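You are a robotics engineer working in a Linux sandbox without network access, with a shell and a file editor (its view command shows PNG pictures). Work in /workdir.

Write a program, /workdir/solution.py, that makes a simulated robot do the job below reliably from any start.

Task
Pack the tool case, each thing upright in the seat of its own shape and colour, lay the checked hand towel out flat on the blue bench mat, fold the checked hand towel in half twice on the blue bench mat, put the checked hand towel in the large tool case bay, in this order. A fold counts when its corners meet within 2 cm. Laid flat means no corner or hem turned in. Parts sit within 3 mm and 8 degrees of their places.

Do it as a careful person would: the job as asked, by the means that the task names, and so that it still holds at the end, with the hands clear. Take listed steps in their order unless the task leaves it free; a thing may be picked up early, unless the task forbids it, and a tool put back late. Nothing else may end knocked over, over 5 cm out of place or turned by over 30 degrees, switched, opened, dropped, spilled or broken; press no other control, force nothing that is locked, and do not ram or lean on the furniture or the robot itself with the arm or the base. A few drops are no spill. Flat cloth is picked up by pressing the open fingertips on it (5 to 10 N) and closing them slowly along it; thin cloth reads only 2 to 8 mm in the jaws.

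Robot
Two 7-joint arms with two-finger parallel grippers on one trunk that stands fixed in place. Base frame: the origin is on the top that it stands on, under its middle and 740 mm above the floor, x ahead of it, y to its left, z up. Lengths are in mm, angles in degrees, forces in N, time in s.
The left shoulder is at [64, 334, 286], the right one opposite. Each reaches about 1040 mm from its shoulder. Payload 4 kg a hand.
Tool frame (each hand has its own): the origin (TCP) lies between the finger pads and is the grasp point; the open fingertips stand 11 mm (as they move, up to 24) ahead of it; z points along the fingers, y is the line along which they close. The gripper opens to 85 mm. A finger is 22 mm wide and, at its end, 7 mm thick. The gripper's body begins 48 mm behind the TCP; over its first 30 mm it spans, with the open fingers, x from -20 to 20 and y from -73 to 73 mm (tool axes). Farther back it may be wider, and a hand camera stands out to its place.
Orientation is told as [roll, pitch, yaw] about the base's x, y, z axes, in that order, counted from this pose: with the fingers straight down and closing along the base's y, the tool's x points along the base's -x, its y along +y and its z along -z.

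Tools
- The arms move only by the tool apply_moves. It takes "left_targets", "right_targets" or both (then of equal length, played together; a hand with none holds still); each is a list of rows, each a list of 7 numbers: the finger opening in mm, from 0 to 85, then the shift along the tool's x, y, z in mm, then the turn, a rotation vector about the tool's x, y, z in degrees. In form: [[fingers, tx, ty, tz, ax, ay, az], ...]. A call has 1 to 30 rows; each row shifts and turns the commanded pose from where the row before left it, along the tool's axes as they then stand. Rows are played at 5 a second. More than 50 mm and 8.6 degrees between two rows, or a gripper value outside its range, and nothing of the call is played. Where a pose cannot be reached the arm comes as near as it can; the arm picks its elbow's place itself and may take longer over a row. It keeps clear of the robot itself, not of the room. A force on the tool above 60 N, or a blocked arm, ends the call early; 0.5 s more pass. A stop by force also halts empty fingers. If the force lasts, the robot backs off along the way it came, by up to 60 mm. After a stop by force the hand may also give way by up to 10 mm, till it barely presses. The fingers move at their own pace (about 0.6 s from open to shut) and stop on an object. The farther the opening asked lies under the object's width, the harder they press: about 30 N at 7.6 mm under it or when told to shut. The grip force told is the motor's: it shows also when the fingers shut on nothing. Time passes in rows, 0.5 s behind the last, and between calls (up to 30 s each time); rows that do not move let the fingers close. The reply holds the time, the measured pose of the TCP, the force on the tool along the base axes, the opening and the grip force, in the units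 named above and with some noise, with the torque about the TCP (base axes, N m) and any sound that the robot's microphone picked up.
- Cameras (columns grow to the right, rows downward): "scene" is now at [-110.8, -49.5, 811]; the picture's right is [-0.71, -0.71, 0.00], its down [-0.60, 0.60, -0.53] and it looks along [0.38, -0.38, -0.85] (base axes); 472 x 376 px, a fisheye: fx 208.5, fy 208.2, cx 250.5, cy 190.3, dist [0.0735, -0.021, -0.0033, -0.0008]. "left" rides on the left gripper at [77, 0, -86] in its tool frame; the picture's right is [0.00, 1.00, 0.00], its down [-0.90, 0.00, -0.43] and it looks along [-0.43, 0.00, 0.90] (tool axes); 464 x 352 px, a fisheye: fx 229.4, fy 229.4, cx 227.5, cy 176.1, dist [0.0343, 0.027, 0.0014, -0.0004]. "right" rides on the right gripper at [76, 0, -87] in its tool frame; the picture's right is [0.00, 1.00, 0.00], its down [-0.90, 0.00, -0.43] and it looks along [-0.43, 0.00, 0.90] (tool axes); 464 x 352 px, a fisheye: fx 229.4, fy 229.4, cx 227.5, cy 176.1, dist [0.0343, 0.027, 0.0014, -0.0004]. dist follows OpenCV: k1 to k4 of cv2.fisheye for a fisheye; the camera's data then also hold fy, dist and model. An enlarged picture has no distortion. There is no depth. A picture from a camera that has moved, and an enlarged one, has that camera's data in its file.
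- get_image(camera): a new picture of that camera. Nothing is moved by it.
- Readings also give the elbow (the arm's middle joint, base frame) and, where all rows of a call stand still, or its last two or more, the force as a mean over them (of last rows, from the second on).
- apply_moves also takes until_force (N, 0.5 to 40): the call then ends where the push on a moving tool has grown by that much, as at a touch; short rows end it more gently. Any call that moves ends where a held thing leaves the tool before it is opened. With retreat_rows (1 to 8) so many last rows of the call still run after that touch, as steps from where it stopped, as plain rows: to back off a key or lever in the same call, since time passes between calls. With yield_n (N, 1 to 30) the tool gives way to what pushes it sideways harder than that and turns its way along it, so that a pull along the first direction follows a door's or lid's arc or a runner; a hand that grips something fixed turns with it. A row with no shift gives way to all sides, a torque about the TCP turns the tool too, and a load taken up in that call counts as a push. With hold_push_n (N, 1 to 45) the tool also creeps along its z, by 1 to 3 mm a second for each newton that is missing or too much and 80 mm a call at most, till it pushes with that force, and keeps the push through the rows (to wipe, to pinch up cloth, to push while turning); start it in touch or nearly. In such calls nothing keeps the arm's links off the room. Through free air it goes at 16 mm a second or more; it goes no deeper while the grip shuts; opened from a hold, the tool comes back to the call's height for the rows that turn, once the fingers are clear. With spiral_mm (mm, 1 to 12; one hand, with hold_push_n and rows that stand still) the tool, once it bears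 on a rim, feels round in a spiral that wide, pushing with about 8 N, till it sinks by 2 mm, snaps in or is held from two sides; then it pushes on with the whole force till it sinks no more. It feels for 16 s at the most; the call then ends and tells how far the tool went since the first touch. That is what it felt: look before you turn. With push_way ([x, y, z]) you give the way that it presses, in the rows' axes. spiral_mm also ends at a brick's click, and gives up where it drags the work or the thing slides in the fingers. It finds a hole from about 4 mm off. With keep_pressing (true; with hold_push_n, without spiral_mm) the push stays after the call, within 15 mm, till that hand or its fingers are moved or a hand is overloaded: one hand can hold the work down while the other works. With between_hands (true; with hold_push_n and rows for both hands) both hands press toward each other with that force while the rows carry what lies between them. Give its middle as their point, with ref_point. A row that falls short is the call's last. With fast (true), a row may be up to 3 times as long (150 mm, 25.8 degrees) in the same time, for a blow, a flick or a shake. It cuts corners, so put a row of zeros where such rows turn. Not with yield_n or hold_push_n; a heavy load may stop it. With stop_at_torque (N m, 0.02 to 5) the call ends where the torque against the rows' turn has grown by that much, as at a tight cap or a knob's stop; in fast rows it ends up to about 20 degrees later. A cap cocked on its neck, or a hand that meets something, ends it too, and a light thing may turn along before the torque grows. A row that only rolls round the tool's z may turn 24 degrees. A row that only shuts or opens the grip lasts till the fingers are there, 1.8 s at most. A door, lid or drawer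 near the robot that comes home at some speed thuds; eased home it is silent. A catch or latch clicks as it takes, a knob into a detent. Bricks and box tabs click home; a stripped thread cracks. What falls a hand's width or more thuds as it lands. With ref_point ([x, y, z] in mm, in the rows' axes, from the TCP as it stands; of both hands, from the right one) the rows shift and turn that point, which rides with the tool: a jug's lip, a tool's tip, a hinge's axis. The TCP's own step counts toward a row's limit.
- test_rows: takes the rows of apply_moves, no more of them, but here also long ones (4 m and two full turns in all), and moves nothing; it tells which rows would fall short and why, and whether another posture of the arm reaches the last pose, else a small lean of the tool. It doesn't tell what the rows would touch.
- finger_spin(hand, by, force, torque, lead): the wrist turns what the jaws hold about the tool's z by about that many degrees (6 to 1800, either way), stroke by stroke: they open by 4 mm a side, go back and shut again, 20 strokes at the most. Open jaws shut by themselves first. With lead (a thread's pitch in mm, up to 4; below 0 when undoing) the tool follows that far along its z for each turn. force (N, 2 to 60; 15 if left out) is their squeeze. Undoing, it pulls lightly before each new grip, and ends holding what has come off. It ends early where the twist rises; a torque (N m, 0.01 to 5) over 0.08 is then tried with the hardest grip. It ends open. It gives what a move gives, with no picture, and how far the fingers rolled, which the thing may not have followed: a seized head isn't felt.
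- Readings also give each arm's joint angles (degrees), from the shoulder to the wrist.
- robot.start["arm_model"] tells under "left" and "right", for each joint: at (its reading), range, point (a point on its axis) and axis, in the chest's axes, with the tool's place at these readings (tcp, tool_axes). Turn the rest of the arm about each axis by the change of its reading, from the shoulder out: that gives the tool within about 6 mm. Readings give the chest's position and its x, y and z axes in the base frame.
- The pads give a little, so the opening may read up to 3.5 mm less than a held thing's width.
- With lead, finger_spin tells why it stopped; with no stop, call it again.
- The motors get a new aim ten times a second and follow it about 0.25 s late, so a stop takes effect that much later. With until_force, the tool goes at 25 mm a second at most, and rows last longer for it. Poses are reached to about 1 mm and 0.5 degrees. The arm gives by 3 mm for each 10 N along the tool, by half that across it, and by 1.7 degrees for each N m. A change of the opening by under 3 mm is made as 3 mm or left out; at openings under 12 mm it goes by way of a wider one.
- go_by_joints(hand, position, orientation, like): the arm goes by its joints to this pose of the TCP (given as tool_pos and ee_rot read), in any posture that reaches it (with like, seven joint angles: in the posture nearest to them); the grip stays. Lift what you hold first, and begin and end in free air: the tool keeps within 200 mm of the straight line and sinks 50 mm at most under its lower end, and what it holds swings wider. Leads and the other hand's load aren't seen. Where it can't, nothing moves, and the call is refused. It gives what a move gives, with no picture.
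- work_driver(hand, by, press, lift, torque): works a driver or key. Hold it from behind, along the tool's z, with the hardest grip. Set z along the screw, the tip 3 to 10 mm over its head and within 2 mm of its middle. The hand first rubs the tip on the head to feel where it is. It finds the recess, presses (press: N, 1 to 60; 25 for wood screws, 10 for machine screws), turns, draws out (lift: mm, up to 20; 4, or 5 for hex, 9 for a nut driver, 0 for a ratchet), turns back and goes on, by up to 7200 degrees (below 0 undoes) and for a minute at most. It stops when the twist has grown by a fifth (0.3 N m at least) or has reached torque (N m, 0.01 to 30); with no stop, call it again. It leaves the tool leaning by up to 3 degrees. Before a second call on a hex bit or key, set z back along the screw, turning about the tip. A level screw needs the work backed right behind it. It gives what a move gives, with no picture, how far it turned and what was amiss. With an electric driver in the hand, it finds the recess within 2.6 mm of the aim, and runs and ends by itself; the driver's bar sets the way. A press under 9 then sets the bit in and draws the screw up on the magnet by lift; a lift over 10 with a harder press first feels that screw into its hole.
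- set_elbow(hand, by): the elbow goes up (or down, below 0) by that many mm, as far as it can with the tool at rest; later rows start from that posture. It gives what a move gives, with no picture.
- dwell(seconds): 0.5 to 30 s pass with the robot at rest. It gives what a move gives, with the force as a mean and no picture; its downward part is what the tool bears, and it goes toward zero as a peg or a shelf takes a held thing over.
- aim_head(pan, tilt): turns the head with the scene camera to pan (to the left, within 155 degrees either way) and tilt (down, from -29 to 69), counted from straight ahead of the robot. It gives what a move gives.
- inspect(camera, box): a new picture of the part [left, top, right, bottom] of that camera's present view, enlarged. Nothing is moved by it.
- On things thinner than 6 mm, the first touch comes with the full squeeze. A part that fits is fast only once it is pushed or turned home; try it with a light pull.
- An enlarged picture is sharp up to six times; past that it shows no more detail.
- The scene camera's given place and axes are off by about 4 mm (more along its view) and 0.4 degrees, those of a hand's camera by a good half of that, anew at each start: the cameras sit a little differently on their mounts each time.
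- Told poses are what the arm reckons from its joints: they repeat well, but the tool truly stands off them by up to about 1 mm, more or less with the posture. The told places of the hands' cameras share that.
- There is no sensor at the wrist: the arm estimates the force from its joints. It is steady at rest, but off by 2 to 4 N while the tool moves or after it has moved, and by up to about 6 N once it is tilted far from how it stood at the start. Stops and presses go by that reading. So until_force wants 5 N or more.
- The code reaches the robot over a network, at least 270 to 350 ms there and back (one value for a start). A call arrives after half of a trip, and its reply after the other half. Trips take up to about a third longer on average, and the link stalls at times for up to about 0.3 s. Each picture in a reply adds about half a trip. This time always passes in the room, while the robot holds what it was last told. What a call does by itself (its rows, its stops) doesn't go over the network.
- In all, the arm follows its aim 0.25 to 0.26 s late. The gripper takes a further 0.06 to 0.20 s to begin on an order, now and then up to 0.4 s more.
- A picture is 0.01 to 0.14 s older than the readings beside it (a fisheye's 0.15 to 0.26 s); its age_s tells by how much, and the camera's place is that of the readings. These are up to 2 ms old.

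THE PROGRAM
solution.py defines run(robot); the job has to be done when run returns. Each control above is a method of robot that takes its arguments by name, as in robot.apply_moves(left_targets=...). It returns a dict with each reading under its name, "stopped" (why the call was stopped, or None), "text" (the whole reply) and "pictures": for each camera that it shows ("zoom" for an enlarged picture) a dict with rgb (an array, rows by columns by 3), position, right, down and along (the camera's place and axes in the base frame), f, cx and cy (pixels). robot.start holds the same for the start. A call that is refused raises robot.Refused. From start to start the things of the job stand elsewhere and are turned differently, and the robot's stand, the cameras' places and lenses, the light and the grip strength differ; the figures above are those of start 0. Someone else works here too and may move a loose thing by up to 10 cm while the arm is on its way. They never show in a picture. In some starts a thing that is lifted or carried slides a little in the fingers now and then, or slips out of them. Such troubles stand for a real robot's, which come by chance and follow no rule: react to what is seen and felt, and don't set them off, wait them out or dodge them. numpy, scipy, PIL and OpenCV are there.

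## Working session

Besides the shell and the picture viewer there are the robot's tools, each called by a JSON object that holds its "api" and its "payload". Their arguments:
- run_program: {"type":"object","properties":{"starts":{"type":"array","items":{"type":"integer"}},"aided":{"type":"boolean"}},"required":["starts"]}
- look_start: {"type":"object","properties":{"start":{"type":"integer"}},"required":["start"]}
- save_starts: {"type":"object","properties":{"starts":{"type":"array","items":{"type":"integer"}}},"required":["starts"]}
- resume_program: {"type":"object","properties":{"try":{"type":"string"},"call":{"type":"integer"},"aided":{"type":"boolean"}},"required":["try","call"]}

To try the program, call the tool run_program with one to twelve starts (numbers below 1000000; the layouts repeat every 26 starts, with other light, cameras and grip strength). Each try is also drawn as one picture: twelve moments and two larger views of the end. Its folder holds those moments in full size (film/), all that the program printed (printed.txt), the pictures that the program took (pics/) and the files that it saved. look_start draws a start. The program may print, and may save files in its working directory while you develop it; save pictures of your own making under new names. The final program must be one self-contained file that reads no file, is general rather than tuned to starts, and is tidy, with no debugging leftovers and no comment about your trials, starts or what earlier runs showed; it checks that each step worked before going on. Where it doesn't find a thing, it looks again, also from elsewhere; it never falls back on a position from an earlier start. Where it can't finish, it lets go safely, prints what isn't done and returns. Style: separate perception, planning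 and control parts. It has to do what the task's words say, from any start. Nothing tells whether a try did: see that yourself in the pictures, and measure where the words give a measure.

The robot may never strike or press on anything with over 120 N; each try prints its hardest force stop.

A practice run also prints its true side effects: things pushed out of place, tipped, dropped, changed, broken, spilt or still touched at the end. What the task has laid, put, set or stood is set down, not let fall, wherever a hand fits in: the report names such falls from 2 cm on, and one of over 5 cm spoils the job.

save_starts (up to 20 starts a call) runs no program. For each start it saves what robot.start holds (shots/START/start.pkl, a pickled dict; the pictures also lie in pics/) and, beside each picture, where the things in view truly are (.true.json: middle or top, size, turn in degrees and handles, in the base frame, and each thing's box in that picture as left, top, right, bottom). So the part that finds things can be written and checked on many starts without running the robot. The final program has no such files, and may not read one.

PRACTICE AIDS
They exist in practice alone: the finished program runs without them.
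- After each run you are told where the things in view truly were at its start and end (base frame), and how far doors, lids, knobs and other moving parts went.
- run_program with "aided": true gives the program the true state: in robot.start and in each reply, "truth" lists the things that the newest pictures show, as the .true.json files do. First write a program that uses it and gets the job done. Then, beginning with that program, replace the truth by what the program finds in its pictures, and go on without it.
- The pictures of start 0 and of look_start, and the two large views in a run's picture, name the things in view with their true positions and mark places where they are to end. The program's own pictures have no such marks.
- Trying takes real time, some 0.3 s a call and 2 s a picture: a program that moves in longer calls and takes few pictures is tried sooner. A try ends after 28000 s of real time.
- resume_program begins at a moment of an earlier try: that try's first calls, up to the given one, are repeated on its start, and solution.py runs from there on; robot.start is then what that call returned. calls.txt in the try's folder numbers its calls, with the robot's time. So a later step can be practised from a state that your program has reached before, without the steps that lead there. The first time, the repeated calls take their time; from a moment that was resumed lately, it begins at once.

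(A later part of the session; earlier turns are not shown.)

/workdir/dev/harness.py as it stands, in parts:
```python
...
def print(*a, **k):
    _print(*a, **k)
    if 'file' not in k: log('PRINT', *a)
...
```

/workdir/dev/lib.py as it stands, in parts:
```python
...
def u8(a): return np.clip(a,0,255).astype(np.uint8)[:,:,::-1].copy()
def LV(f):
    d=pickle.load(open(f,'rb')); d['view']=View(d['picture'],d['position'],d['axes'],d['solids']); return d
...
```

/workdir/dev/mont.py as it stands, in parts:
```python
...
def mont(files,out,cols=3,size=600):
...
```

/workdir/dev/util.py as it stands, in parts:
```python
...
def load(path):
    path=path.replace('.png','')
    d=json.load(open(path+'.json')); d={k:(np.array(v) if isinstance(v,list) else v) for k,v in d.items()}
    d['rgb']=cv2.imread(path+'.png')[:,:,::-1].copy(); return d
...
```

```bash
cd /workdir; cat src/g_control.py src/j_fold.py src/k_towel_job.py; cat dev/tail_towel.py dev/tail_pack.py dev/towel_trace.py
```

```text
# =============================================================================
# Control: arms and cameras
# =============================================================================

class Trouble(Exception):
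    """A step didn't work out."""


class Arms:
    """Moves the hands to poses in the bench frame, and takes their cameras' pictures."""

    def __init__(self, robot):
        self.robot, self.state = robot, robot.start
        self.grip = {hand: 85.0 for hand in HANDS}
        self.camera_error = {hand: np.zeros(6) for hand in HANDS}
        self.cameras = {}
        self.set_frame(0.0)

    def set_frame(self, yaw):
        self.frame = about_z(yaw)
        start = self.robot.start
        chest = (np.array(start["chest position"]) @ self.frame, self.frame.T @ np.array(start["chest axes"]).T)
        self.reach = {hand: Reach(start["arm_model"][hand], *chest) for hand in HANDS}
        self.psi = {}

    def pose(self, hand):
        """The hand's measured pose, with the opening that it was last told."""
        turn = Rotation.from_euler("xyz", self.state[hand + "_ee_rot"], degrees=True).as_matrix()
        axes = self.frame.T @ turn @ FINGERS_DOWN
        lean = unit(heading(axes[:2, 2])) * np.degrees(np.arccos(np.clip(-axes[2, 2], -1, 1)))
        pose = Pose(np.array(self.state[hand + "_tool_pos"]) @ self.frame, 0.0, lean, self.grip[hand])
        spin = FINGERS_DOWN @ pose.axes().T @ axes @ FINGERS_DOWN
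        pose = pose.but(psi=heading(spin[:2, 0]))
        if hand not in self.psi:
            return self.reach[hand].unwound(pose)
        return pose.but(psi=self.psi[hand] + wrap(pose.psi - self.psi[hand]))

    def width(self, hand):
        return self.state[hand + "_gripper_width"]

    def force(self, hand):
        return np.array(self.state[hand + "_contact_force"]) @ self.frame

    def _steps(self, paths, step, turn):
        """Waypoints cut into rows that both hands play together, each list led by the present pose."""
        lines = {hand: [self.pose(hand).vector()] for hand in paths}
        for targets in zip(*paths.values()):
            changes = {hand: target.vector() - lines[hand][-1] for hand, target in zip(paths, targets)}
            count = max(max(norm(c[:3]) / step, (abs(c[3]) + norm(c[4:6])) / turn) for c in changes.values())
            count = max(1, int(np.ceil(count - 0.03)))
            for hand, change in changes.items():
                lines[hand] += list(lines[hand][-1] + np.outer(np.arange(1, count + 1) / count, change))
        return {hand: [Pose.of(vector) for vector in line] for hand, line in lines.items()}

    @staticmethod
    def _rows(poses):
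        rows = []
        for before, after in zip(poses, poses[1:]):
            axes = before.axes()
            turn = Rotation.from_matrix(axes.T @ after.axes()).as_rotvec(degrees=True)
            rows.append([float(x) for x in (np.clip(after.grip, 0, 85), *((after.at - before.at) @ axes), *turn)])
        return rows

    def move(self, paths, step=45.0, **options):
        """Play each hand's list of poses; False if the move was stopped on the way."""
        lines = self._steps(paths, step, 8.0)
        count = len(next(iter(lines.values()))) - 1
        for first in range(0, count, 30):
            chunk = {hand: line[first:first + 31] for hand, line in lines.items()}
            self.state = self.robot.apply_moves(
                **{hand + "_targets": self._rows(poses) for hand, poses in chunk.items()}, **options)
            for hand, poses in chunk.items():
                self.grip[hand], self.psi[hand] = poses[-1].grip, poses[len(poses) // 2].psi
            if self.state["stopped"]:
                return False
        return True

    def go(self, paths, step=45.0):
        """A move through free air."""
        if not self.move(paths, step):
            raise Trouble(f"a move was stopped: {self.state['stopped']}")

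    def rest(self):
        self.state = self.robot.dwell(seconds=0.5)

    def settle(self, hand, pose):
        """Go to a pose, and once more if the hand comes to rest beside it."""
        for _ in range(3):
            self.go({hand: [pose]}, 25.0)
            now = self.pose(hand)
            if norm((now.at - pose.at)[:2]) < 0.8 and abs(now.psi - pose.psi) < 1:
                break

    def raise_elbow(self, hand):
        """Undo the sideways drift of the elbow that long ways leave behind."""
        if abs(self.state[hand + "_joint angles"][2]) > 25:
            with suppress(self.robot.Refused):
                self.state = self.robot.set_elbow(hand=hand, by=150)

    def tuck_left_elbow(self):
        """Swing the left elbow toward the middle, away from the wall that it drifts to."""
        joints = list(self.state["left_joint angles"])
        if joints[2] < 14:
            joints[2] += 2.6 * (20 - joints[2])
            with suppress(self.robot.Refused):
                self.state = self.robot.go_by_joints(hand="left", position=self.state["left_tool_pos"],
                                                     orientation=self.state["left_ee_rot"], like=joints)

    def can(self, paths):
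        lines = self._steps(paths, 400.0, 45.0)
        try:
            reply = self.robot.test_rows(**{hand + "_targets": self._rows(line) for hand, line in lines.items()})
        except self.robot.Refused:
            return False
        return "fall short" not in reply["text"]

    def _view(self, picture, camera):
        axes = self.frame.T @ np.array([picture["right"], picture["down"], picture["along"]], float).T
        if camera not in HANDS:
            return View(picture, np.array(picture["position"]) @ self.frame, axes)
        pose = self.pose(camera)
        solids = [pose.at + solid @ pose.axes().T for solid in hand_solids(round(self.width(camera)))[:5]]
        view = View(picture, pose.at + pose.axes() @ HAND_CAMERA, axes, solids)
        return view.corrected(self.camera_error[camera])

    def wide_view(self, camera):
        self.rest()
        view = self._view(self.robot.get_image(camera=camera)["pictures"][camera], camera)
        if camera in HANDS:
            self.cameras[camera] = (view.picture, self.pose(camera).axes().T @ view.axes)
        return view

    def camera_at(self, hand, pose):
        """The hand's camera as it would stand at a pose."""
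        if hand not in self.cameras:
            self.wide_view(hand)
        picture, axes = self.cameras[hand]
        return View(picture, pose.at + pose.axes() @ HAND_CAMERA, pose.axes() @ axes)

    def close_view(self, hand, middle, radius, z=0.0):
        """An enlarged picture of a circle on the bench."""
        camera = self.camera_at(hand, self.pose(hand))
        size = np.array(camera.picture["rgb"].shape[1::-1])
        pixels = np.clip(camera.pixels(at_height(middle + radius * unit(np.arange(0, 360, 30)), z)), 0, size)
        side = np.clip(np.ptp(pixels, axis=0).max(), 60, 320)
        corner = np.clip((pixels.min(0) + pixels.max(0) - side) / 2, 0, size - side)
        box = [int(x) for x in (*corner, *(corner + side))]
        self.rest()
        return self._view(self.robot.inspect(camera=hand, box=box)["pictures"]["zoom"], hand)


class Folder:
    """Folds the towel by lifting it along its middle, and stows it. Each step tells where it then lies."""

    def __init__(self, hands):
        self.hands, self.bench, self.arms = hands, hands.bench, hands.arms

    def smooth_corners(self, cloth):
        """Press the corners flat from above, since they keep the curl that a pinch has given them."""
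        arms, hands = self.arms, self.hands
        for presses in corner_presses(cloth):
            hands.hover({hand: pose for hand, (pose, _) in presses.items()})
            arms.go({hand: [pose.shifted(*(-7 * way), 28)] for hand, (pose, way) in presses.items()})
            arms.move({hand: [pose.shifted(z=-1)] for hand, (pose, _) in presses.items()}, 5.0, until_force=10)
            arms.move({hand: [arms.pose(hand)] * 5 for hand in presses}, hold_push_n=12)
            hands.lift_off(presses)
        return cloth.middle

    def fold_lengthwise(self, cloth):
        hands, holds = self.hands, first_fold(cloth)
        hands.hover({hand: hold.pose() for hand, hold in holds.items()})
        holds = {hand: hands.sighted(hand, hold) for hand, hold in holds.items()}
        hands.pinch({hand: hold.pose() for hand, hold in holds.items()})
        return self.lay(*first_laying(holds, self.bench.mat))

    def fold_across(self, cloth):
        """The fold is raised at the spine first: only then do both layers rise between the fingers at the hems."""
        arms, hands, hems, rise = self.arms, self.hands, second_fold(cloth), 55.0
        hands.hover({"left": spine_hold(hems).pose().shifted(*(-35 * hems.inward), 10), "right": hems.pose()})
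        hems = hands.sighted("right", hems)
        hands.press({"left": spine_hold(hems).pose(), "right": hems.pose()}, 11.0)
        apart = (arms.pose("left").tips() - arms.pose("right").tips())[:2] @ hems.inward
        hands.gather("left", 11.0)
        spine, start = arms.pose("left"), arms.pose("right")
        inward = (np.sqrt(apart ** 2 - rise ** 2) - apart) * hems.inward
        hands.carry({"left": [spine.shifted(z=10), spine.shifted(*inward, rise)]}, 15.0)
        for _ in range(3):
            hands.gather("right", 24.0)
            hands.carry({"left": [spine.shifted(z=rise)], "right": [arms.pose("right").shifted(z=rise)]}, 15.0)
            if arms.width("right") > 3.0:
                break
            arms.move({"left": [spine.shifted(*inward, rise)] * 2,
                       "right": [start.shifted(z=24).but(grip=0), start.shifted(z=18)]}, 15.0)
            hands.press({"right": start}, 11.0)
        return self.lay(*second_laying(apart, self.bench.mat))

    def lay(self, ends, laying):
        self.hands.lay(ends, laying)
        return np.mean([end.tips()[:2] for end in ends.values()], 0) + 0.43 * laying.hang * laying.trailing

    def stow(self, cloth):
        hands, hold = self.hands, packet_hold(cloth)
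        hands.hover({"right": hold.pose()})
        hold = hands.sighted("right", hold)
        hands.press({"right": hold.pose()}, 10.0)
        hands.gather("right", STOW["grip"], hold.inward)
        way, down = into_bay(self.arms.pose("right"), hold.inward, self.bench.case)
        hands.carry({"right": way}, 20.0)
        hands.carry({"right": down}, 14.0)
        hands.release(["right"])
        return self.bench.case.bay_middle()


class TowelJob:
    """Takes the towel through its steps, and looks after each how far it has truly got."""

    STEPS = ("laid flat", "smoothed", "folded once", "folded twice", "put in the bay")
    LOOSE_CORNERS = {3: ((-1, -1), (1, -1)), 4: ((1, -1),), 5: ((-1, -1),)}

    def __init__(self, bench):
        self.bench, self.hands = bench, TowelHands(bench)
        self.spreader, self.folder = Spreader(self.hands), Folder(self.hands)
        self.done = 0

    def shows(self, cloth, steps):
        """Whether the towel looks as it should after so many steps."""
        mat = self.bench.mat
        if steps == 5:
            return self.bench.case.body.beyond(cloth.outline).max() < 0
        if steps <= 2:
            return cloth.lies_flat() and cloth.lies_on(mat)
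        return cloth.lies_folded(TOWEL_LENGTH / (steps - 2), TOWEL_WIDTH / 2) and cloth.lies_on(mat)

    def step(self, cloth, amiss):
        """Do the next step, or undo the one that went amiss; tells the middle and the radius of the place to look at then."""
        if self.done == 0:
            return self.spreader.run(cloth, self.LOOSE_CORNERS.get(amiss, ())), 280.0
        self.spreader.done = []
        fold, radius = ((self.folder.smooth_corners, 280.0), (self.folder.fold_lengthwise, 220.0),
                        (self.folder.fold_across, 140.0), (self.folder.stow, 140.0))[self.done - 1]
        return fold(cloth), radius

    def run(self):
        place, hoped = (), 1
        for _ in range(60):
            cloth = self.hands.look(*place)
            self.done = next((steps for steps in (hoped, self.done, 1) if steps and self.shows(cloth, steps)), 0)
            if self.done == len(self.STEPS):
                return
            try:
                place, hoped = self.step(cloth, hoped), self.done + 1
            except Trouble as trouble:
                print(f"towel, to be {self.STEPS[self.done]}: {trouble}")
                self.hands.give_up()
                place, hoped = (cloth.middle, 240.0), 1
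_sh=TowelJob.shows
def _shows(s,c,k):
    o=_sh(s,c,k); q=c.corners(ALONG)
    if o or k>1: corners_now(f'step{k} {o} sides {norm(np.roll(q,-1,0)-q).round().astype(int).tolist()}')
    elif c.spread>.85 and TRUTH: t=tr('checked hand towel'); log('NEARLY',np.round(t).astype(int).tolist(),norm(np.roll(q,-1,0)-q).round().astype(int).tolist(),[round(c.turned_in(x)) for x in q],TRUTH['checked hand towel']['lies_open'])
    return o
TowelJob.shows=_shows
def begin(robot):
    arms=Arms(robot); bench=Bench(arms); bench.find_mat(); bench.park('left'); bench.find_case()
    return arms,bench
def dev(robot):
    arms,bench=begin(robot); J=TowelJob(bench); n=[0]; st=J.step; sh=J.shows; cycles=[0]
    VARIANT()
    def step(c,a):
        n[0]+=1
        if n[0]>LIMIT and J.done==0: raise KeyError('enough')
        return st(c,a)
    def shows(c,k):
        o=sh(c,k)
        if k==5 and o:
            cycles[0]+=1
            if n[0]<AGAIN: return False
        return o
    J.step=step; J.shows=shows
    try: J.run()
    except (Trouble,KeyError) as t: print(t)
    print(J.done,n[0],cycles[0])
LIMIT,AGAIN=21,14
def VARIANT(): pass
trace('lower',lambda h:f'contact {h:.1f}',Packer)
def dev(robot):
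    arms=Arms(robot); bench=Bench(arms); bench.find_mat(); bench.park('left'); bench.find_case()
    print('left',[k.name for k in Packer(bench).run()])
SHOW_TOWEL[0]=True
trace('plan',lambda o:f"{o[0].name} worth {o[0].worth:.2f} "+' '.join(f"{p.at} s{p.tip.sure:.1f} dtrue {norm(tr('checked hand towel')[:,:2]-p.tip.at).min() if TRUTH else -1:.0f}" for p in o[0].pinches if p.tip)+f" body {o[0].body}",Spreader)
trace('look',lambda c:f"spread {c.spread:.2f} flat {c.lies_flat()} rect {np.hstack(rectangle(c.outline))}",TowelHands)
trace('correction',lambda s:s,TowelHands)
def resumed(robot):
    s0=pickle.load(open(f'/workdir/shots/{START%26}/start.pkl','rb'))
    robot.start=dict(robot.r.dwell(seconds=.5),arm_model=s0['arm_model'])
    arms=Arms(robot); arms.set_frame(-45.); bench=Bench(arms)
    for h in HANDS: arms.grip[h]=min(85.,arms.width(h)) if arms.state[h+'_gripper_force']<1.5 else 0.
    bench.mat=Placed(MAT,np.array([425.,44.5])); bench.case=Case(Placed(CASE,np.array([840.,15.6])),{KINDS[0]:Placed(KINDS[0],np.array([950.,0]))})
    return arms,bench
def corners_now(tag=''):
    if not TRUTH: return log('CORNERS',tag)
    c=tr('checked hand towel'); t=TRUTH['checked hand towel']; d=norm(c[:,None]-c[None]); d2=norm(c[:,None,:2]-c[None,:,:2]); near=d<70
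    log('CORNERS',tag,np.round(c).astype(int).tolist(),f"gap3 {d[near].max():.0f} gap2 {d2[near].max():.0f} open {t['lies_open']} top {t['top_z']}")
trace('sighted',lambda s:s.edge,TowelHands)
trace('slide',lambda s:'',Spreader)
def rel(tag):
    if TRUTH.get('checked hand towel'): log('AT',tag,np.round(tr('checked hand towel')).astype(int).tolist(),[(_A[0].width(h),round(_A[0].state[h+'_gripper_force'])) for h in HANDS])
def _after(name):
    f=getattr(TowelHands,name)
    def _w(s,*a,**k):
        try: return f(s,*a,**k)
        finally:
            g=sys._getframe(1); names=[]
            while g: names.append(g.f_code.co_name); g=g.f_back
            w=[n for n in names if n in('fold_lengthwise','fold_across','stow')]
            if w: rel(w[0][-6:]+' '+name)
    setattr(TowelHands,name,_w)
for _n in('pinch','gather','carry','release'): _after(_n)
def side_view(H,at,psi,r=110,z=10,h='right'):
    arms=H.arms
    p=arms.reach[h].unwound(Pose(at_height(at-150*unit(psi),95),psi,30*unit(psi),85))
    if arms.can({h:over(arms.pose(h),p)}): arms.go({h:over(arms.pose(h),p)}); arms.close_view(h,at,r,z)
def pairs(tag,body):
    """offset of the upper corner from the lower one: outward, sideways(+u or +v), dz"""
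    c=tr('checked hand towel'); d=norm(c[:,None]-c[None])+np.eye(4)*999; o=[]
    for i in np.argsort(c[:,0]):
        j=np.argmin(d[i])
        if (i,j) not in o and (j,i) not in o: o.append((i,j))
    log('PAIRS',tag,[(int(i),int(j),np.round(c[i]).astype(int).tolist(),np.round(c[j]-c[i]).astype(int).tolist()) for i,j in o],'top',TRUTH['checked hand towel']['top_z'])
def scene_snap(arms,at,r=130,z=10):
    if not hasattr(arms,'sv'): arms.sv=arms._view(arms.robot.get_image(camera='scene')['pictures']['scene'],'scene')
    px=arms.sv.pixels(at_height(at+r*unit(np.arange(0,360,45.)),z)); c=px.mean(0); s=max(np.ptp(px,axis=0).max(),60)/2
    arms.robot.inspect(camera='scene',box=[int(x) for x in (*(c-s),*(c+s))])
def pat(H,spots,psi,o=70,f=8):
    arms=H.arms
    P={h:arms.reach[h].eased(arms.reach[h].unwound(Pose(at_height(a,MAT.height+tip_reach(o)+6),psi,grip=o)),12) for h,a in spots.items()}
    arms.go({h:[p.shifted(z=35)] for h,p in P.items()})
    arms.move({h:[p.shifted(z=-4)] for h,p in P.items()},8.,until_force=f)
    arms.go({h:[p.shifted(z=35)] for h,p in P.items()})
def profile(H,at):
    arms=H.arms; p=arms.reach['left'].unwound(Pose(at_height(at-[55,0],110),0.,30*ALONG,85))
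    if arms.can({'left':[p]}): arms.go({'left':[p]}); arms.close_view('left',at,75,10)
```

```bash
cd /workdir; cat dev/cv.py dev/lib.py; for s in 3 8 9 15; do echo == $s; grep -n -B4 -A1 "PRINT.*\(slipped\|left the tool\|was stopped\)" runs/019_start$s/log.txt | cut -c1-230; done
```

```text
# cv.py cols size run start:call ... : the look at this call, plain
from tw import *
ims=[]
for a in sys.argv[4:]:
    s,c=a.split(':'); d=LV(f'/workdir/runs/{sys.argv[3]}_start{s}/views/{int(c):04d}.pkl'); _,mid,rad=d['args'][:3]
    c=Cloth.find(d['view'],mid,2*rad+80,MATP); c.tips=[]; ims.append(draw(c,TR(d,'checked hand towel'),a))
mont(ims,'/workdir/view/a.png',int(sys.argv[1]),int(sys.argv[2]))
import sys,pickle,glob,json,time,numpy as np,cv2
sys.path.insert(0,'/workdir/dev'); from util import B,load; from mont import mont
exec(''.join(open(f).read() for f in sorted(glob.glob('/workdir/src/*.py'))))
cv2.setNumThreads(1)
np.set_printoptions(precision=2,suppress=True,linewidth=200)
def V(p): return View(p,np.array(p['position'])@B,B.T@np.array([p['right'],p['down'],p['along']]).T)
def truth(T,k):
    t=T[k.name]; return np.r_[(np.array(t['centre'])@B)[:2],t['yaw']+45+(90 if k.name=='fuse carton' else 0)]
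def u8(a): return np.clip(a,0,255).astype(np.uint8)[:,:,::-1].copy()
def LV(f):
    d=pickle.load(open(f,'rb')); d['view']=View(d['picture'],d['position'],d['axes'],d['solids']); return d
def TR(d,name):
    t=d['truth'].get(name); F=d['frame']
    if not t: return None
    if 'own_corners' in t: return np.array(t['own_corners'])@F
    return np.r_[np.array(t['centre'])@F,t['yaw']-heading(F[:2,0])+(90 if name=='fuse carton' else 0),t['tilt']]
== 3
136-[208|201|c137] settle<take r [ 550.8 -186.    69.6  172.2   -0.1    0.    66. ] e[-0.5 -0.3 -0.2 -0.1] w66.4 gf0.1 F[-0.8 -0.2  1.1] j[-33, 23, 14, 137, -15, 22, 7] 
137-[210|203|c138] take<pack r [ 552.2 -186.    31.3  172.3   -0.1    0.    66. ] e[ 0.9 -0.3 -0.5 -0. ] w66.4 gf0.1 F[ 0.1 -1.2  1.6] j[-38, 30, 8, 138, -19, 12, 11] 
138-[212|204|c139] take<pack r [ 551.1 -185.8   31.2  172.8    0.     0.1   42. ] e[-0.3 -0.1 -0.6  0.5] w52.0 gf21.1 F[ 0.6 -1.1  1.2] j[-38, 30, 8, 138, -19, 12, 11] 
139-[215|212|c140] take<pack r [793.9  54.1  78.1 178.5  -0.3  -0.5  42. ] e[-34.3 -34.7   1.3  -1.5] w42.4 gf0.0 F[-1.  -1.3  0.8] j[-10, 49, 17, 76, -15, 58, -16] stopped in row 13 (right hand): the held thing left the tool; the
140:[215|212|c140] PRINT signal finder: a move was stopped: stopped in row 13 (right hand): the held thing left the tool; the commanded pose is now the measured one
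141-[216|214|c141] let_go<<module> r [793.6  54.8 109.9 178.5  -0.2  -0.4  52.4] e[-0.4  0.6 -0.1 -0. ] w52.5 gf0.1 F[-0.1 -0.4 -2.5] j[-10, 47, 18, 74, -14, 61, -17] 
== 8
127-[212|209|c128] take<pack r [ 980.  -121.6   90.6  284.7    5.   -19.1   18. ] e[ 0.8 -1.8 -1.2 -0.3] w28.1 gf19.1 F[0.8 1.1 0.6] j[-38, 71, -32, 32, 50, 85, 79] 
128-[213|212|c130] view aim_at_seat<pack right
129-[213|212|c130]   fit_seat solder reel [967.9 -76.6] yaw 0.0 foot 5.0 s0.54 TRUE [ 982.1 -128.6   70.   -98.     0. ] err [-14.1  52.1] -81.9
130-[215|213|c131] lower<insert r [966.1 -71.3  90.9 285.    5.2 -19.5  18. ] e[-0.5  0.2 -0.2 -0. ] w18.5 gf0.0 F[ 0.4  0.9 -1.1] j[-33, 71, -31, 32, 50, 86, 75] stopped in row 3 (right hand): the held thing left the tool; the co
131:[215|213|c131] PRINT solder reel: a move was stopped: stopped in row 3 (right hand): the held thing left the tool; the commanded pose is now the measured one
132-[217|214|c132] let_go<<module> r [965.2 -70.7 109.6 285.1   5.2 -19.4  28.5] e[-0.9  0.6 -0.4  0.1] w28.5 gf0.1 F[2.1 1.3 0.1] j[-33, 70, -31, 31, 49, 88, 76] 
--
163-[268|268|c164] settle<take r [ 785.8 -187.3   60.7  200.     0.     0.2   66. ] e[-0.2 -0.2 -0.1 -0. ] w67.0 gf0.0 F[0.1 0.9 1.2] j[-39, 43, 10, 92, -9, 46, 28] 
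164-[270|271|c165] take<pack r [ 786.5 -187.4   28.7  200.1   -0.     0.1   66. ] e[ 0.5 -0.3 -0.1  0.1] w67.0 gf0.2 F[-0.1  0.7  2.9] j[-39, 46, 9, 93, -10, 42, 28] 
165-[272|272|c166] take<pack r [ 785.4 -186.1   29.1  200.1   -0.    -0.2   42. ] e[-0.6  1.   0.3  0.1] w52.2 gf19.8 F[1.5 0.5 2.5] j[-39, 46, 9, 93, -10, 41, 28] 
166-[275|275|c167] take<pack r [869.6 -72.4  74.1 251.2  -0.   -0.3  42. ] e[-30.2 -44.    0.3 -18.9] w42.9 gf0.1 F[-0.2  0.8  0.2] j[-35, 53, -3, 68, 3, 60, 58] stopped in row 11 (right hand): the held thing left the tool; the co
167:[275|275|c167] PRINT aerial splitter: a move was stopped: stopped in row 11 (right hand): the held thing left the tool; the commanded pose is now the measured one
168-[276|276|c168] let_go<<module> r [869.7 -72.1 110.  251.2   0.   -0.2  52.9] e[ 0.1  0.3  0.  -0. ] w52.9 gf0.1 F[0.4 1.3 0.3] j[-35, 50, -3, 66, 3, 64, 58] 
== 9
199-[326|325|c192] settle<take r [572.2  10.2  72.5 180.4   0.   -0.1  66. ] e[-0.4  0.5 -0.3 -0.1] w65.9 gf0.1 F[-1.8  0.1  1.7] j[15, 32, 36, 123, -33, 35, 0] 
200-[328|327|c193] take<pack r [572.8  10.2  34.6 180.4   0.    0.   66. ] e[ 0.3  0.5 -0.2 -0.1] w65.9 gf0.0 F[-1.4  1.6  2. ] j[10, 37, 30, 124, -39, 29, 5] 
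201-[330|328|c194] take<pack r [572.5  10.6  35.  180.4   0.    0.   42. ] e[-0.1  0.9  0.2 -0.1] w51.8 gf40.6 F[-2.   0.3  2.1] j[10, 36, 30, 124, -39, 29, 5] 
202-[332|331|c195] take<pack r [756.4  67.1  76.5 182.4  -0.3  -0.   42. ] e[-70.5 -23.4  -0.3  -0.9] w41.9 gf0.1 F[-2.2  0.2  1.1] j[2, 49, 35, 84, -31, 57, -2] stopped in row 8 (right hand): the held thing left the tool; the com
203:[332|331|c195] PRINT signal finder: a move was stopped: stopped in row 8 (right hand): the held thing left the tool; the commanded pose is now the measured one
204-[334|333|c196] let_go<<module> r [756.1  66.7 109.7 182.4  -0.2  -0.   51.9] e[-0.2 -0.4 -0.3  0. ] w51.8 gf0.0 F[-0.4 -0.1 -0.2] j[3, 46, 36, 83, -29, 61, -3] 
== 15
162-[266|260|c174] settle<take r [ 467.1 -163.6   71.6  224.9  -14.2  -14.1   42. ] e[ 0.4  0.   0.8 -0.1] w42.0 gf0.0 F[ 0.  -0.8 -0.6] j[-20, 26, 5, 136, 10, 36, 16] 
163-[268|262|c175] take<pack r [ 467.  -163.1   36.5  225.   -14.1  -14.1   42. ] e[ 0.3  0.5 -0.3 -0. ] w42.0 gf0.1 F[-1.2 -1.2  1.3] j[-20, 33, 6, 137, 11, 28, 15] 
164-[270|263|c176] take<pack r [ 466.9 -163.1   36.7  225.5  -14.   -14.2   18. ] e[ 0.2  0.5 -0.1  0.5] w28.1 gf27.6 F[-1.  -0.9  1.7] j[-20, 33, 6, 137, 11, 28, 15] 
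165-[274|267|c177] take<pack r [ 948.3 -122.5   92.1  281.     3.7  -19.5   18. ] e[-32.4  -4.6   0.3  -4. ] w18.0 gf0.1 F[-0.1 -1.9  0.2] j[-32, 63, -4, 45, 24, 75, 79] stopped in row 18 (right hand): the held thing left the tool
166:[274|267|c177] PRINT solder reel: a move was stopped: stopped in row 18 (right hand): the held thing left the tool; the commanded pose is now the measured one
167-[276|269|c178] let_go<<module> r [ 947.5 -123.   109.6  281.1    3.8  -19.5   28. ] e[-0.8 -0.4 -0.4  0. ] w28.1 gf0.0 F[ 0.1 -2.2  0. ] j[-32, 62, -4, 44, 24, 77, 80] 
```

```bash
cd /workdir; python3 -c "
import json,glob
f=glob.glob('shots/0/pics/*scene*.true.json')[0]
for t in json.load(open(f)): print(t)
" | cut -c1-330; grep -h "view approach" runs/019_start0/log.txt runs/019_start2/log.txt | head -30
```

```text
time_s
things
[66|59|c45] view approach<pack right
[93|88|c62] view approach<pack right
[125|121|c82] view approach<pack right
[152|143|c99] view approach<pack right
[182|175|c118] view approach<pack right
[209|198|c135] view approach<pack right
[242|239|c155] view approach<pack right
[273|272|c174] view approach<pack rightgrep: runs/019_start2/log.txt: No such file or directory
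```

```bash
cd /workdir; python3 -c "
import json,glob
f=glob.glob('shots/0/pics/*scene*.true.json')[0]
for t in json.load(open(f))['things']: print(t)
" | cut -c1-330; ls -d runs/019*; cat > dev/pm.py <<'E'
# pm.py cols size run start:call ... raw views
from lib import *
ims=[]
for a in sys.argv[4:]:
    s,c=a.split(':'); d=LV(f'/workdir/runs/{sys.argv[3]}_start{s}/views/{int(c):04d}.pkl'); im=u8(d['view'].rgb)
    im=cv2.resize(im,(int(sys.argv[2]),)*2,interpolation=cv2.INTER_AREA); cv2.putText(im,a,(4,16),0,.5,(0,0,255),1); ims.append(im)
mont(ims,'/workdir/view/a.png',int(sys.argv[1]),int(sys.argv[2]))
E
cd dev; python3 pm.py 4 400 019 0:45 0:62 0:82 0:99 0:118 0:135 0:155 0:174
```

```text
{'name': 'solder reel', 'centre': [179.0, -442.0, 15.0], 'size': [28.0, 28.0, 30.0], 'yaw': -141.0, 'tilt': 0, 'foot_top_z': [0.0, 30.0]}
{'name': 'signal finder', 'centre': [254.0, -512.0, 17.0], 'size': [82.0, 52.0, 34.0], 'yaw': 32.0, 'tilt': 0, 'foot_top_z': [0.0, 34.0], 'box': [254, 169, 273, 182]}
{'name': 'flux tin', 'centre': [318.0, -644.0, 11.0], 'size': [38.0, 38.0, 22.0], 'yaw': -67.0, 'tilt': 0, 'foot_top_z': [0.0, 22.0], 'box': [268, 151, 275, 158]}
{'name': 'aerial splitter', 'centre': [394.0, -606.0, 14.0], 'size': [52.0, 30.0, 28.0], 'yaw': -60.0, 'tilt': 0, 'foot_top_z': [0.0, 28.0], 'box': [252, 146, 259, 156]}
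{'name': 'fuse carton', 'centre': [450.0, -668.0, 12.0], 'size': [26.0, 46.0, 24.0], 'yaw': -24.0, 'tilt': 0, 'foot_top_z': [0.0, 24.0], 'box': [252, 136, 262, 144]}
{'name': 'tape roll', 'centre': [467.0, -747.0, 10.0], 'size': [50.0, 50.0, 19.0], 'yaw': -41.0, 'tilt': 0, 'foot_top_z': [0.0, 19.0], 'box': [259, 127, 268, 136]}
{'name': 'meter battery', 'centre': [501.0, -810.0, 9.0], 'size': [46.0, 26.0, 17.0], 'yaw': -27.0, 'tilt': 0, 'foot_top_z': [0.0, 17.0]}
{'name': 'power adaptor', 'centre': [587.0, -825.0, 23.0], 'size': [68.0, 40.0, 46.0], 'yaw': 40.0, 'tilt': 0, 'foot_top_z': [0.0, 46.0], 'box': [252, 110, 264, 119]}
{'name': 'checked hand towel', 'centre': [729.0, -229.0, 20.0], 'corners': [[858.0, -231.0, 1.0], [782.0, -153.0, 24.0], [607.0, -207.0, 2.0], [672.0, -318.0, 4.0]], 'top_z': 66.0, 'own_corners': [[720.0, -305.0, 1.0], [607.0, -207.0, 2.0], [681.0, -145.0, 23.0], [842.0, -226.0, 1.0]], 'lies_open': 0.26, 'box': [144, 142, 182, 1
{'name': 'blue bench mat', 'top': [332.0, -269.0, 3.0], 'size': [456.0, 336.0], 'yaw': -45.0}
{'name': 'large tool case bay', 'top': [552.0, -530.0, 5.0], 'size': [172.0, 240.0], 'yaw': -45.0}
runs/019_start0
runs/019_start1
runs/019_start10
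runs/019_start11
runs/019_start12
runs/019_start13
runs/019_start15
runs/019_start3
runs/019_start4
runs/019_start7
runs/019_start8
runs/019_start9
```

View /workdir/view/a.png

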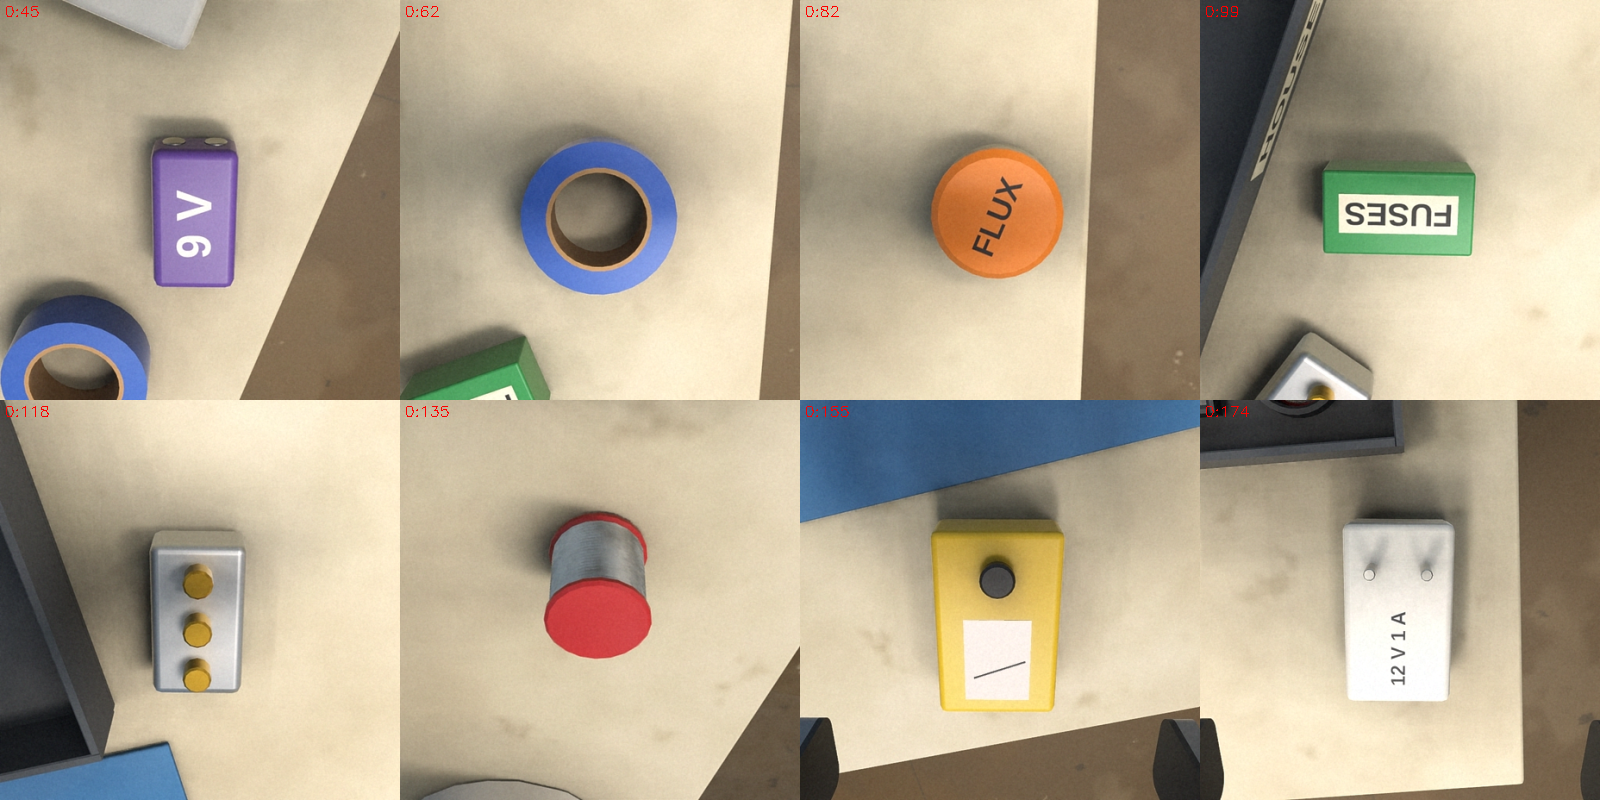

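```bash
cd /workdir; for s in 0 1 3 4 7 8 9 10 11 12 13 15; do echo == $s; grep "PRINT" runs/019_start$s/log.txt | cut -c1-110; done; grep -h "lower contact" runs/019_start*/log.txt | awk '{print $NF}' | sort -n | tr '\n' ' '; diff <(sed -n '/^class Packer/,/^class Towel/p' runs/019_start0/solution.py 2>/dev/null) <(sed -n '/^class Packer/,$p' src/h_pack.py) | head -60; ls runs/019_start0
```

```text
== 0
[302|304|c188] PRINT left []
== 1
[134|122|c84] PRINT aerial splitter: it didn't go into its seat
[192|175|c119] PRINT signal finder: it didn't go into its seat
[229|216|c139] PRINT aerial splitter: it didn't go into its seat
[269|258|c161] PRINT power adaptor: it didn't go into its seat
[328|312|c193] PRINT signal finder: it didn't go into its seat
[388|388|c235] PRINT aerial splitter: it doesn't stay in one place
[423|423|c255] PRINT power adaptor: it didn't go into its seat
[481|463|c288] PRINT signal finder: it didn't go into its seat
[541|504|c331] PRINT aerial splitter: it doesn't stay in one place
[578|534|c351] PRINT power adaptor: it didn't go into its seat
[634|579|c384] PRINT signal finder: it didn't go into its seat
[693|617|c426] PRINT aerial splitter: it doesn't stay in one place
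[729|642|c447] PRINT power adaptor: it didn't go into its seat
[787|688|c480] PRINT signal finder: it didn't go into its seat
[847|739|c522] PRINT aerial splitter: it doesn't stay in one place
[883|767|c542] PRINT power adaptor: it didn't go into its seat
[920|794|c563] PRINT signal finder: it didn't go into its seat
[979|837|c605] PRINT aerial splitter: it doesn't stay in one place
[1018|865|c629] PRINT power adaptor: it didn't go into its seat
[1053|896|c649] PRINT signal finder: it didn't go into its seat
[1089|922|c670] PRINT power adaptor: it didn't go into its seat
[1093|924|c672] PRINT left ['meter battery', 'tape roll', 'flux tin', 'fuse carton', 'aerial splitter', 'solde
== 3
[215|212|c140] PRINT signal finder: a move was stopped: stopped in row 13 (right hand): the held thing left th
[368|392|c246] PRINT left []
== 4
[82|68|c55] PRINT flux tin: the fingers did not close on it as they should
[96|82|c64] PRINT aerial splitter: the fingers came down on something
[111|99|c73] PRINT flux tin: the fingers did not close on it as they should
[127|114|c83] PRINT aerial splitter: the fingers came down on something
[148|129|c97] PRINT power adaptor: the fingers did not close on it as they should
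[169|155|c110] PRINT flux tin: the fingers came down on something
[183|164|c118] PRINT aerial splitter: the fingers came down on something
[216|188|c140] PRINT power adaptor: it doesn't stay in one place
[229|207|c149] PRINT flux tin: the fingers did not close on it as they should
[243|217|c157] PRINT aerial splitter: the fingers came down on something
[258|228|c166] PRINT flux tin: the fingers did not close on it as they should
[271|246|c174] PRINT aerial splitter: the fingers came down on something
[287|265|c184] PRINT flux tin: the fingers did not close on it as they should
[301|279|c194] PRINT power adaptor: no grip is in reach
[314|291|c202] PRINT aerial splitter: the fingers came down on something
[329|303|c211] PRINT flux tin: the fingers did not close on it as they should
[343|314|c219] PRINT aerial splitter: the fingers came down on something
[346|318|c221] PRINT meter battery: no grip is in reach
[349|324|c223] PRINT meter battery: no grip is in reach
[352|327|c225] PRINT meter battery: no grip is in reach
[354|330|c227] PRINT meter battery: no grip is in reach
[357|332|c229] PRINT meter battery: no grip is in reach
[359|334|c231] PRINT meter battery: no grip is in reach
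[362|336|c233] PRINT power adaptor: no grip is in reach
[364|338|c235] PRINT meter battery: no grip is in reach
[367|342|c237] PRINT power adaptor: no grip is in reach
[369|344|c239] PRINT power adaptor: no grip is in reach
[372|346|c241] PRINT power adaptor: no grip is in reach
[374|348|c243] PRINT left ['meter battery', 'tape roll', 'flux tin', 'fuse carton', 'aerial splitter', 'solder
== 7
[337|341|c204] PRINT left []
== 8
[190|181|c118] PRINT aerial splitter: the fingers did not close on it as they should
[215|213|c131] PRINT solder reel: a move was stopped: stopped in row 3 (right hand): the held thing left the t
[275|275|c167] PRINT aerial splitter: a move was stopped: stopped in row 11 (right hand): the held thing left 
[376|387|c242] PRINT solder reel: no grip is in reach
[444|447|c296] PRINT aerial splitter: it doesn't stay in one place
[519|499|c358] PRINT aerial splitter: it doesn't stay in one place
[589|559|c416] PRINT aerial splitter: it doesn't stay in one place
[661|610|c474] PRINT aerial splitter: it doesn't stay in one place
[733|658|c532] PRINT aerial splitter: it doesn't stay in one place
[736|661|c534] PRINT solder reel: no grip is in reach
[739|663|c536] PRINT solder reel: no grip is in reach
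[742|665|c538] PRINT solder reel: no grip is in reach
[745|666|c540] PRINT solder reel: no grip is in reach
[747|669|c542] PRINT solder reel: no grip is in reach
[750|672|c544] PRINT left ['aerial splitter', 'solder reel']
== 9
[313|315|c184] PRINT signal finder: it didn't go into its seat
[332|331|c195] PRINT signal finder: a move was stopped: stopped in row 8 (right hand): the held thing left the
[373|375|c224] PRINT signal finder: it doesn't sit in its seat
[412|409|c247] PRINT signal finder: it didn't go into its seat
[446|433|c267] PRINT left []
== 10
[316|331|c205] PRINT left []
== 11
[318|330|c198] PRINT left []
== 12
[100|91|c63] PRINT tape roll: the fingers did not close on it as they should
[337|335|c209] PRINT left []
== 13
[322|329|c197] PRINT left []
== 15
[140|135|c97] PRINT meter battery: it didn't go into its seat
[274|267|c177] PRINT solder reel: a move was stopped: stopped in row 18 (right hand): the held thing left the 
[457|444|c310] PRINT aerial splitter: it is not to be seen
[518|485|c360] PRINT aerial splitter: it is not to be seen
[578|529|c410] PRINT aerial splitter: it is not to be seen
[640|572|c460] PRINT aerial splitter: it is not to be seen
[702|611|c510] PRINT aerial splitter: it is not to be seen
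[761|653|c560] PRINT aerial splitter: it is not to be seen
[821|706|c610] PRINT aerial splitter: it is not to be seen
[824|708|c612] PRINT left ['aerial splitter']
-0.5 -0.4 -0.4 -0.4 -0.3 -0.2 -0.2 -0.1 -0.1 -0.0 -0.0 -0.0 -0.0 0.0 0.1 0.1 0.1 0.1 0.1 0.1 0.1 0.2 0.2 0.2 0.2 0.2 0.3 0.3 0.3 0.3 0.3 0.3 0.3 0.4 0.4 0.4 0.4 0.4 0.4 0.4 0.4 0.4 0.5 0.5 0.5 0.5 0.5 0.5 0.6 0.6 0.6 0.6 0.6 0.6 0.7 0.7 0.7 0.7 0.7 0.7 0.7 0.7 0.7 0.7 0.8 0.8 0.8 0.8 0.8 0.8 0.8 0.8 0.9 0.9 0.9 0.9 0.9 0.9 1.0 1.0 1.0 1.0 1.0 1.0 1.0 1.0 1.1 1.1 1.2 1.2 1.2 1.2 1.2 1.2 1.3 1.3 1.3 1.3 1.4 1.4 1.6 1.8 3.0 3.2 4.0 4.1 4.4 7.2 7.5 8.0 8.1 8.1 8.4 8.4 8.6 8.9 9.0 9.0 9.0 9.1 9.1 9.1 9.2 9.3 9.4 9.4 9.8 16.7 212,308d211
< 
< 
< # ---------------------------------------------------------------- dev harness
< import os, pickle, time, traceback, sys
< np.set_printoptions(precision=1, suppress=True, linewidth=220)
< cv2.setNumThreads(1)
< START = int(os.getcwd().split('start')[-1]) if 'start' in os.getcwd() else 0
< _LOG = open('log.txt', 'w'); _T0 = time.time(); _A = [None]; _N = [0]; TRUTH = {}
< def log(*a):
<     A = _A[0]
<     print(f"[{A.state['clock'] if A else 0:.0f}|{time.time()-_T0:.0f}|c{_N[0]}]", *a, file=_LOG, flush=True)
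< _print = print
< def print(*a, **k):
<     _print(*a, **k)
<     if 'file' not in k: log('PRINT', *a)
< def _caller():
<     f = sys._getframe(2); names = []
<     while f and len(names) < 3:
<         if f.f_code.co_name not in ('go', 'move', '_move', 'run', '<lambda>', '_w', 'dev'): names.append(f.f_code.co_name)
<         f = f.f_back
<     return '<'.join(names[:2])
< class Spy:
<     def __init__(s, r): s.r = r; s.start = r.start; s.Refused = r.Refused; s.last = None; s.note(r.start)
<     def note(s, o):
<         for t in o.get('truth', None) or []: TRUTH[t['name']] = t
<         s.last = o
<     def __getattr__(s, n):
<         f = getattr(s.r, n)
<         def g(**k):
<             _N[0] += 1
<             o = f(**k); s.note(o); return o
<         return g
< _init = Arms.__init__
< def _i(s, r): _init(s, r); _A[0] = s
< Arms.__init__ = _i
< _mv = Arms.move
< def _move(s, paths, step=45.0, **o):
<     ok = _mv(s, paths, step, **o)
<     extra = [l for l in s.state['text'].split('\n') if l and not l.startswith(('clock', 'left_', 'right_', 'chest', 'head', 'left joints', 'right joints', 'truth'))]
<     log(_caller(), *[f"{h[0]} {s.pose(h).vector()} e{(s.pose(h).vector()-paths[h][-1].vector())[:4]} w{s.width(h)} gf{s.state[h+'_gripper_force']} F{s.force(h)} j{np.round(s.state[h+'_joint angles']).astype(int).tolist()}" for h in paths], (s.state['stopped'] or '')[:90], *[e[:150] for e in extra if not e.startswith('stopped')])
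<     return ok
< Arms.move = _move
< _re = Arms.raise_elbow
< def _r(s, h):
<     a = s.state[h+'_joint angles']; _re(s, h); b = s.state[h+'_joint angles']
<     if a is not b: log('elbow', h, np.round(a), np.round(b), s.pose(h).vector())
< Arms.raise_elbow = _r
< _can = Arms.can
< def _c(s, paths):
<     ok = _can(s, paths)
<     if not ok: log('cannot', _caller(), [p.vector().round().astype(int).tolist() for h in paths for p in paths[h][:3]], s.robot.last['text'][:260].replace('\n', ' '))
<     return ok
< Arms.can = _c
< def tr(name):
<     t = TRUTH.get(name)
<     if not t: return None
<     F = _A[0].frame
<     if 'own_corners' in t: return np.array(t['own_corners']) @ F
<     return np.r_[np.array(t['centre']) @ F, t['yaw'] - heading(F[:2, 0]) + (90 if name == 'fuse carton' else 0), t['tilt']]
calls.txt
film
film.png
log.txt
pics
printed.txt
solution.py
views
```

```bash
cd /workdir; cat src/a_base.py src/b_see.py src/c_things.py > /tmp/now.py; diff <(sed -n '1,/^# Planning: reach/p' runs/019_start0/solution.py) /tmp/now.py | head -80; echo; grep -n "mount_error\|find_seats\|fit_thing\|find_large" runs/019_start4/log.txt | head -8 | cut -c1-330; sed -n '/c4[4-9]\]/,/c56\]/p' runs/019_start4/log.txt | cut -c1-220 | head -24
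```

```text
6a7
> from contextlib import suppress
8a10
> from itertools import permutations
11a14
> from scipy.ndimage import gaussian_filter1d, minimum_filter1d
142a146,153
>     @staticmethod
>     def by_tips(point, z, psi, lean=(0.0, 0.0), grip=0.0):
>         """The pose that has the middle of the fingertips over a point, at this height."""
>         return Pose(at_height(point, z), psi, np.array(lean, float), grip).backed(tip_reach(grip))
> 
>     def tips(self):
>         return self.backed(-tip_reach(self.grip)).at
> 
159a171,175
>     def opened(self, grip, still):
>         """The pose with another opening and the fingertips as low; the finger that stands this way stays put."""
>         pose = self.backed(tip_reach(grip) - tip_reach(self.grip))
>         return pose.shifted(*(still * (self.grip - grip) / 2)).but(grip=grip)
> 
187a204
>         self.wide = picture.get("model") == "fisheye"
209c226
<         if bare.mean() < 0.17:
---
>         if bare.mean() < (0.04 if self.wide else 0.17):
220c237
<         if lens.get("model") == "fisheye":
---
>         if self.wide:
503,504c520,524
<     found = matches(plan, plan.bridged(inside, 66) if kind is CASE else inside, kind, 1)
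<     return found[0] if found and found[0].score > 0.4 else None
---
>     if kind is CASE:
>         bodies = plan.blobs(plan.closed((inside > 0.3) & plan.seen, 18), kind.length * kind.width / 3)
>         inside = sum((plan.filled(body) for body in bodies), np.zeros_like(inside))
>     found = matches(plan, inside, kind, 1)
>     return found[0] if found and found[0].score > 0.45 else None
602,605d621
< 
< 
< # =============================================================================
< # Planning: reach, room for the fingers, and grips on the parts

2:[1|2|c2]   find_large bench mat [ 326. -274.] yaw 135.0 foot 0.0 s0.99
3:[1|2|c2]   fit_thing bench mat [ 325.7 -274.5] yaw 134.9 foot 0.0 s0.48
18:[41|34|c27]   mount_error ([-0.91, -0.08, 7.2, 0.0, 0.02, -0.24], [('battery', [896.6, -15.3]), ('tin', [685.4, -150.7]), ('splitter', [729.4, -148.9]), ('adaptor', [898.8, -66.4])])
[67|54|c45] go_to_look<search r [894.1 -26.6 199.7 180.   -0.2  -0.2  85. ] e[-0.2 -2.3 -0.3 -0. ] w85.3 gf0.1 F[-0.9  0.2 -1. ] j[-34, 52, -10, 45, 8, 83, -18] 
[68|56|c47] view search<<module> right
[68|56|c47]   find_part flux tin [966.5 -27.2] yaw 0.0 foot 0.0 s0.69 TRUE [ 688.2 -151.3   11.   207.1    0. ] err [278.3 124. ] -27.1
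[68|59|c48]   plan flux tin grip [964.4 -28.5  35.4 210.    8.7   5.   52. ] -> [ 684.8 -153.2   40.4  255.     2.6    9.7   28. ] cost 0.2/0.5 seated True
[73|60|c49] approach<pack r [952.4 -35.6 119.8 209.8   8.9   5.4  85. ] e[ 0.9  0.2  0.7 -0.2] w85.3 gf0.0 F[2.  0.6 0.6] j[-40, 56, -17, 54, 12, 62, 12] 
[75|63|c51] view approach<pack right
[75|63|c51]   find_part flux tin [969.1 -27.4] yaw 0.0 foot 0.0 s0.68 TRUE [ 688.2 -151.3   11.   207.1    0. ] err [280.9 123.9] -27.1
[77|64|c52] settle<take r [967.8 -28.3  62.1 209.8   8.7   4.7  52. ] e[ 0.8  0.3  0.7 -0.2] w52.4 gf0.1 F[ 1.6 -0.1  1.5] j[-39, 62, -15, 51, 13, 58, 12] 
[78|65|c53] settle<take r [966.2 -28.5  61.8 210.4   8.7   5.2  52. ] e[-0.8  0.1  0.4  0.4] w52.4 gf0.1 F[ 2.3 -0.3  1.4] j[-39, 62, -16, 52, 13, 58, 12] 
[80|66|c54] take<pack r [967.1 -29.2  35.7 209.9   8.7   5.   52. ] e[ 0.1 -0.5  0.3 -0.1] w52.4 gf0.4 F[1.3 0.9 2.8] j[-39, 64, -15, 52, 13, 55, 12] 
[82|68|c55] take<pack r [967.7 -29.3  38.8 209.9   8.8   4.9  28. ] e[ 0.8 -0.6  3.4 -0.1] w27.5 gf0.2 F[1.  0.1 5.7] j[-39, 64, -15, 52, 13, 56, 12] 
[82|68|c55] PRINT flux tin: the fingers did not close on it as they should
[84|70|c56] let_go<<module> r [966.5 -28.8 105.8 209.9   8.6   4.9  37.5] e[-1.2  0.5 -4.2  0. ] w37.7 gf0.2 F[0.8 0.2 0.8] j[-39, 60, -15, 49, 12, 63, 12] 
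```

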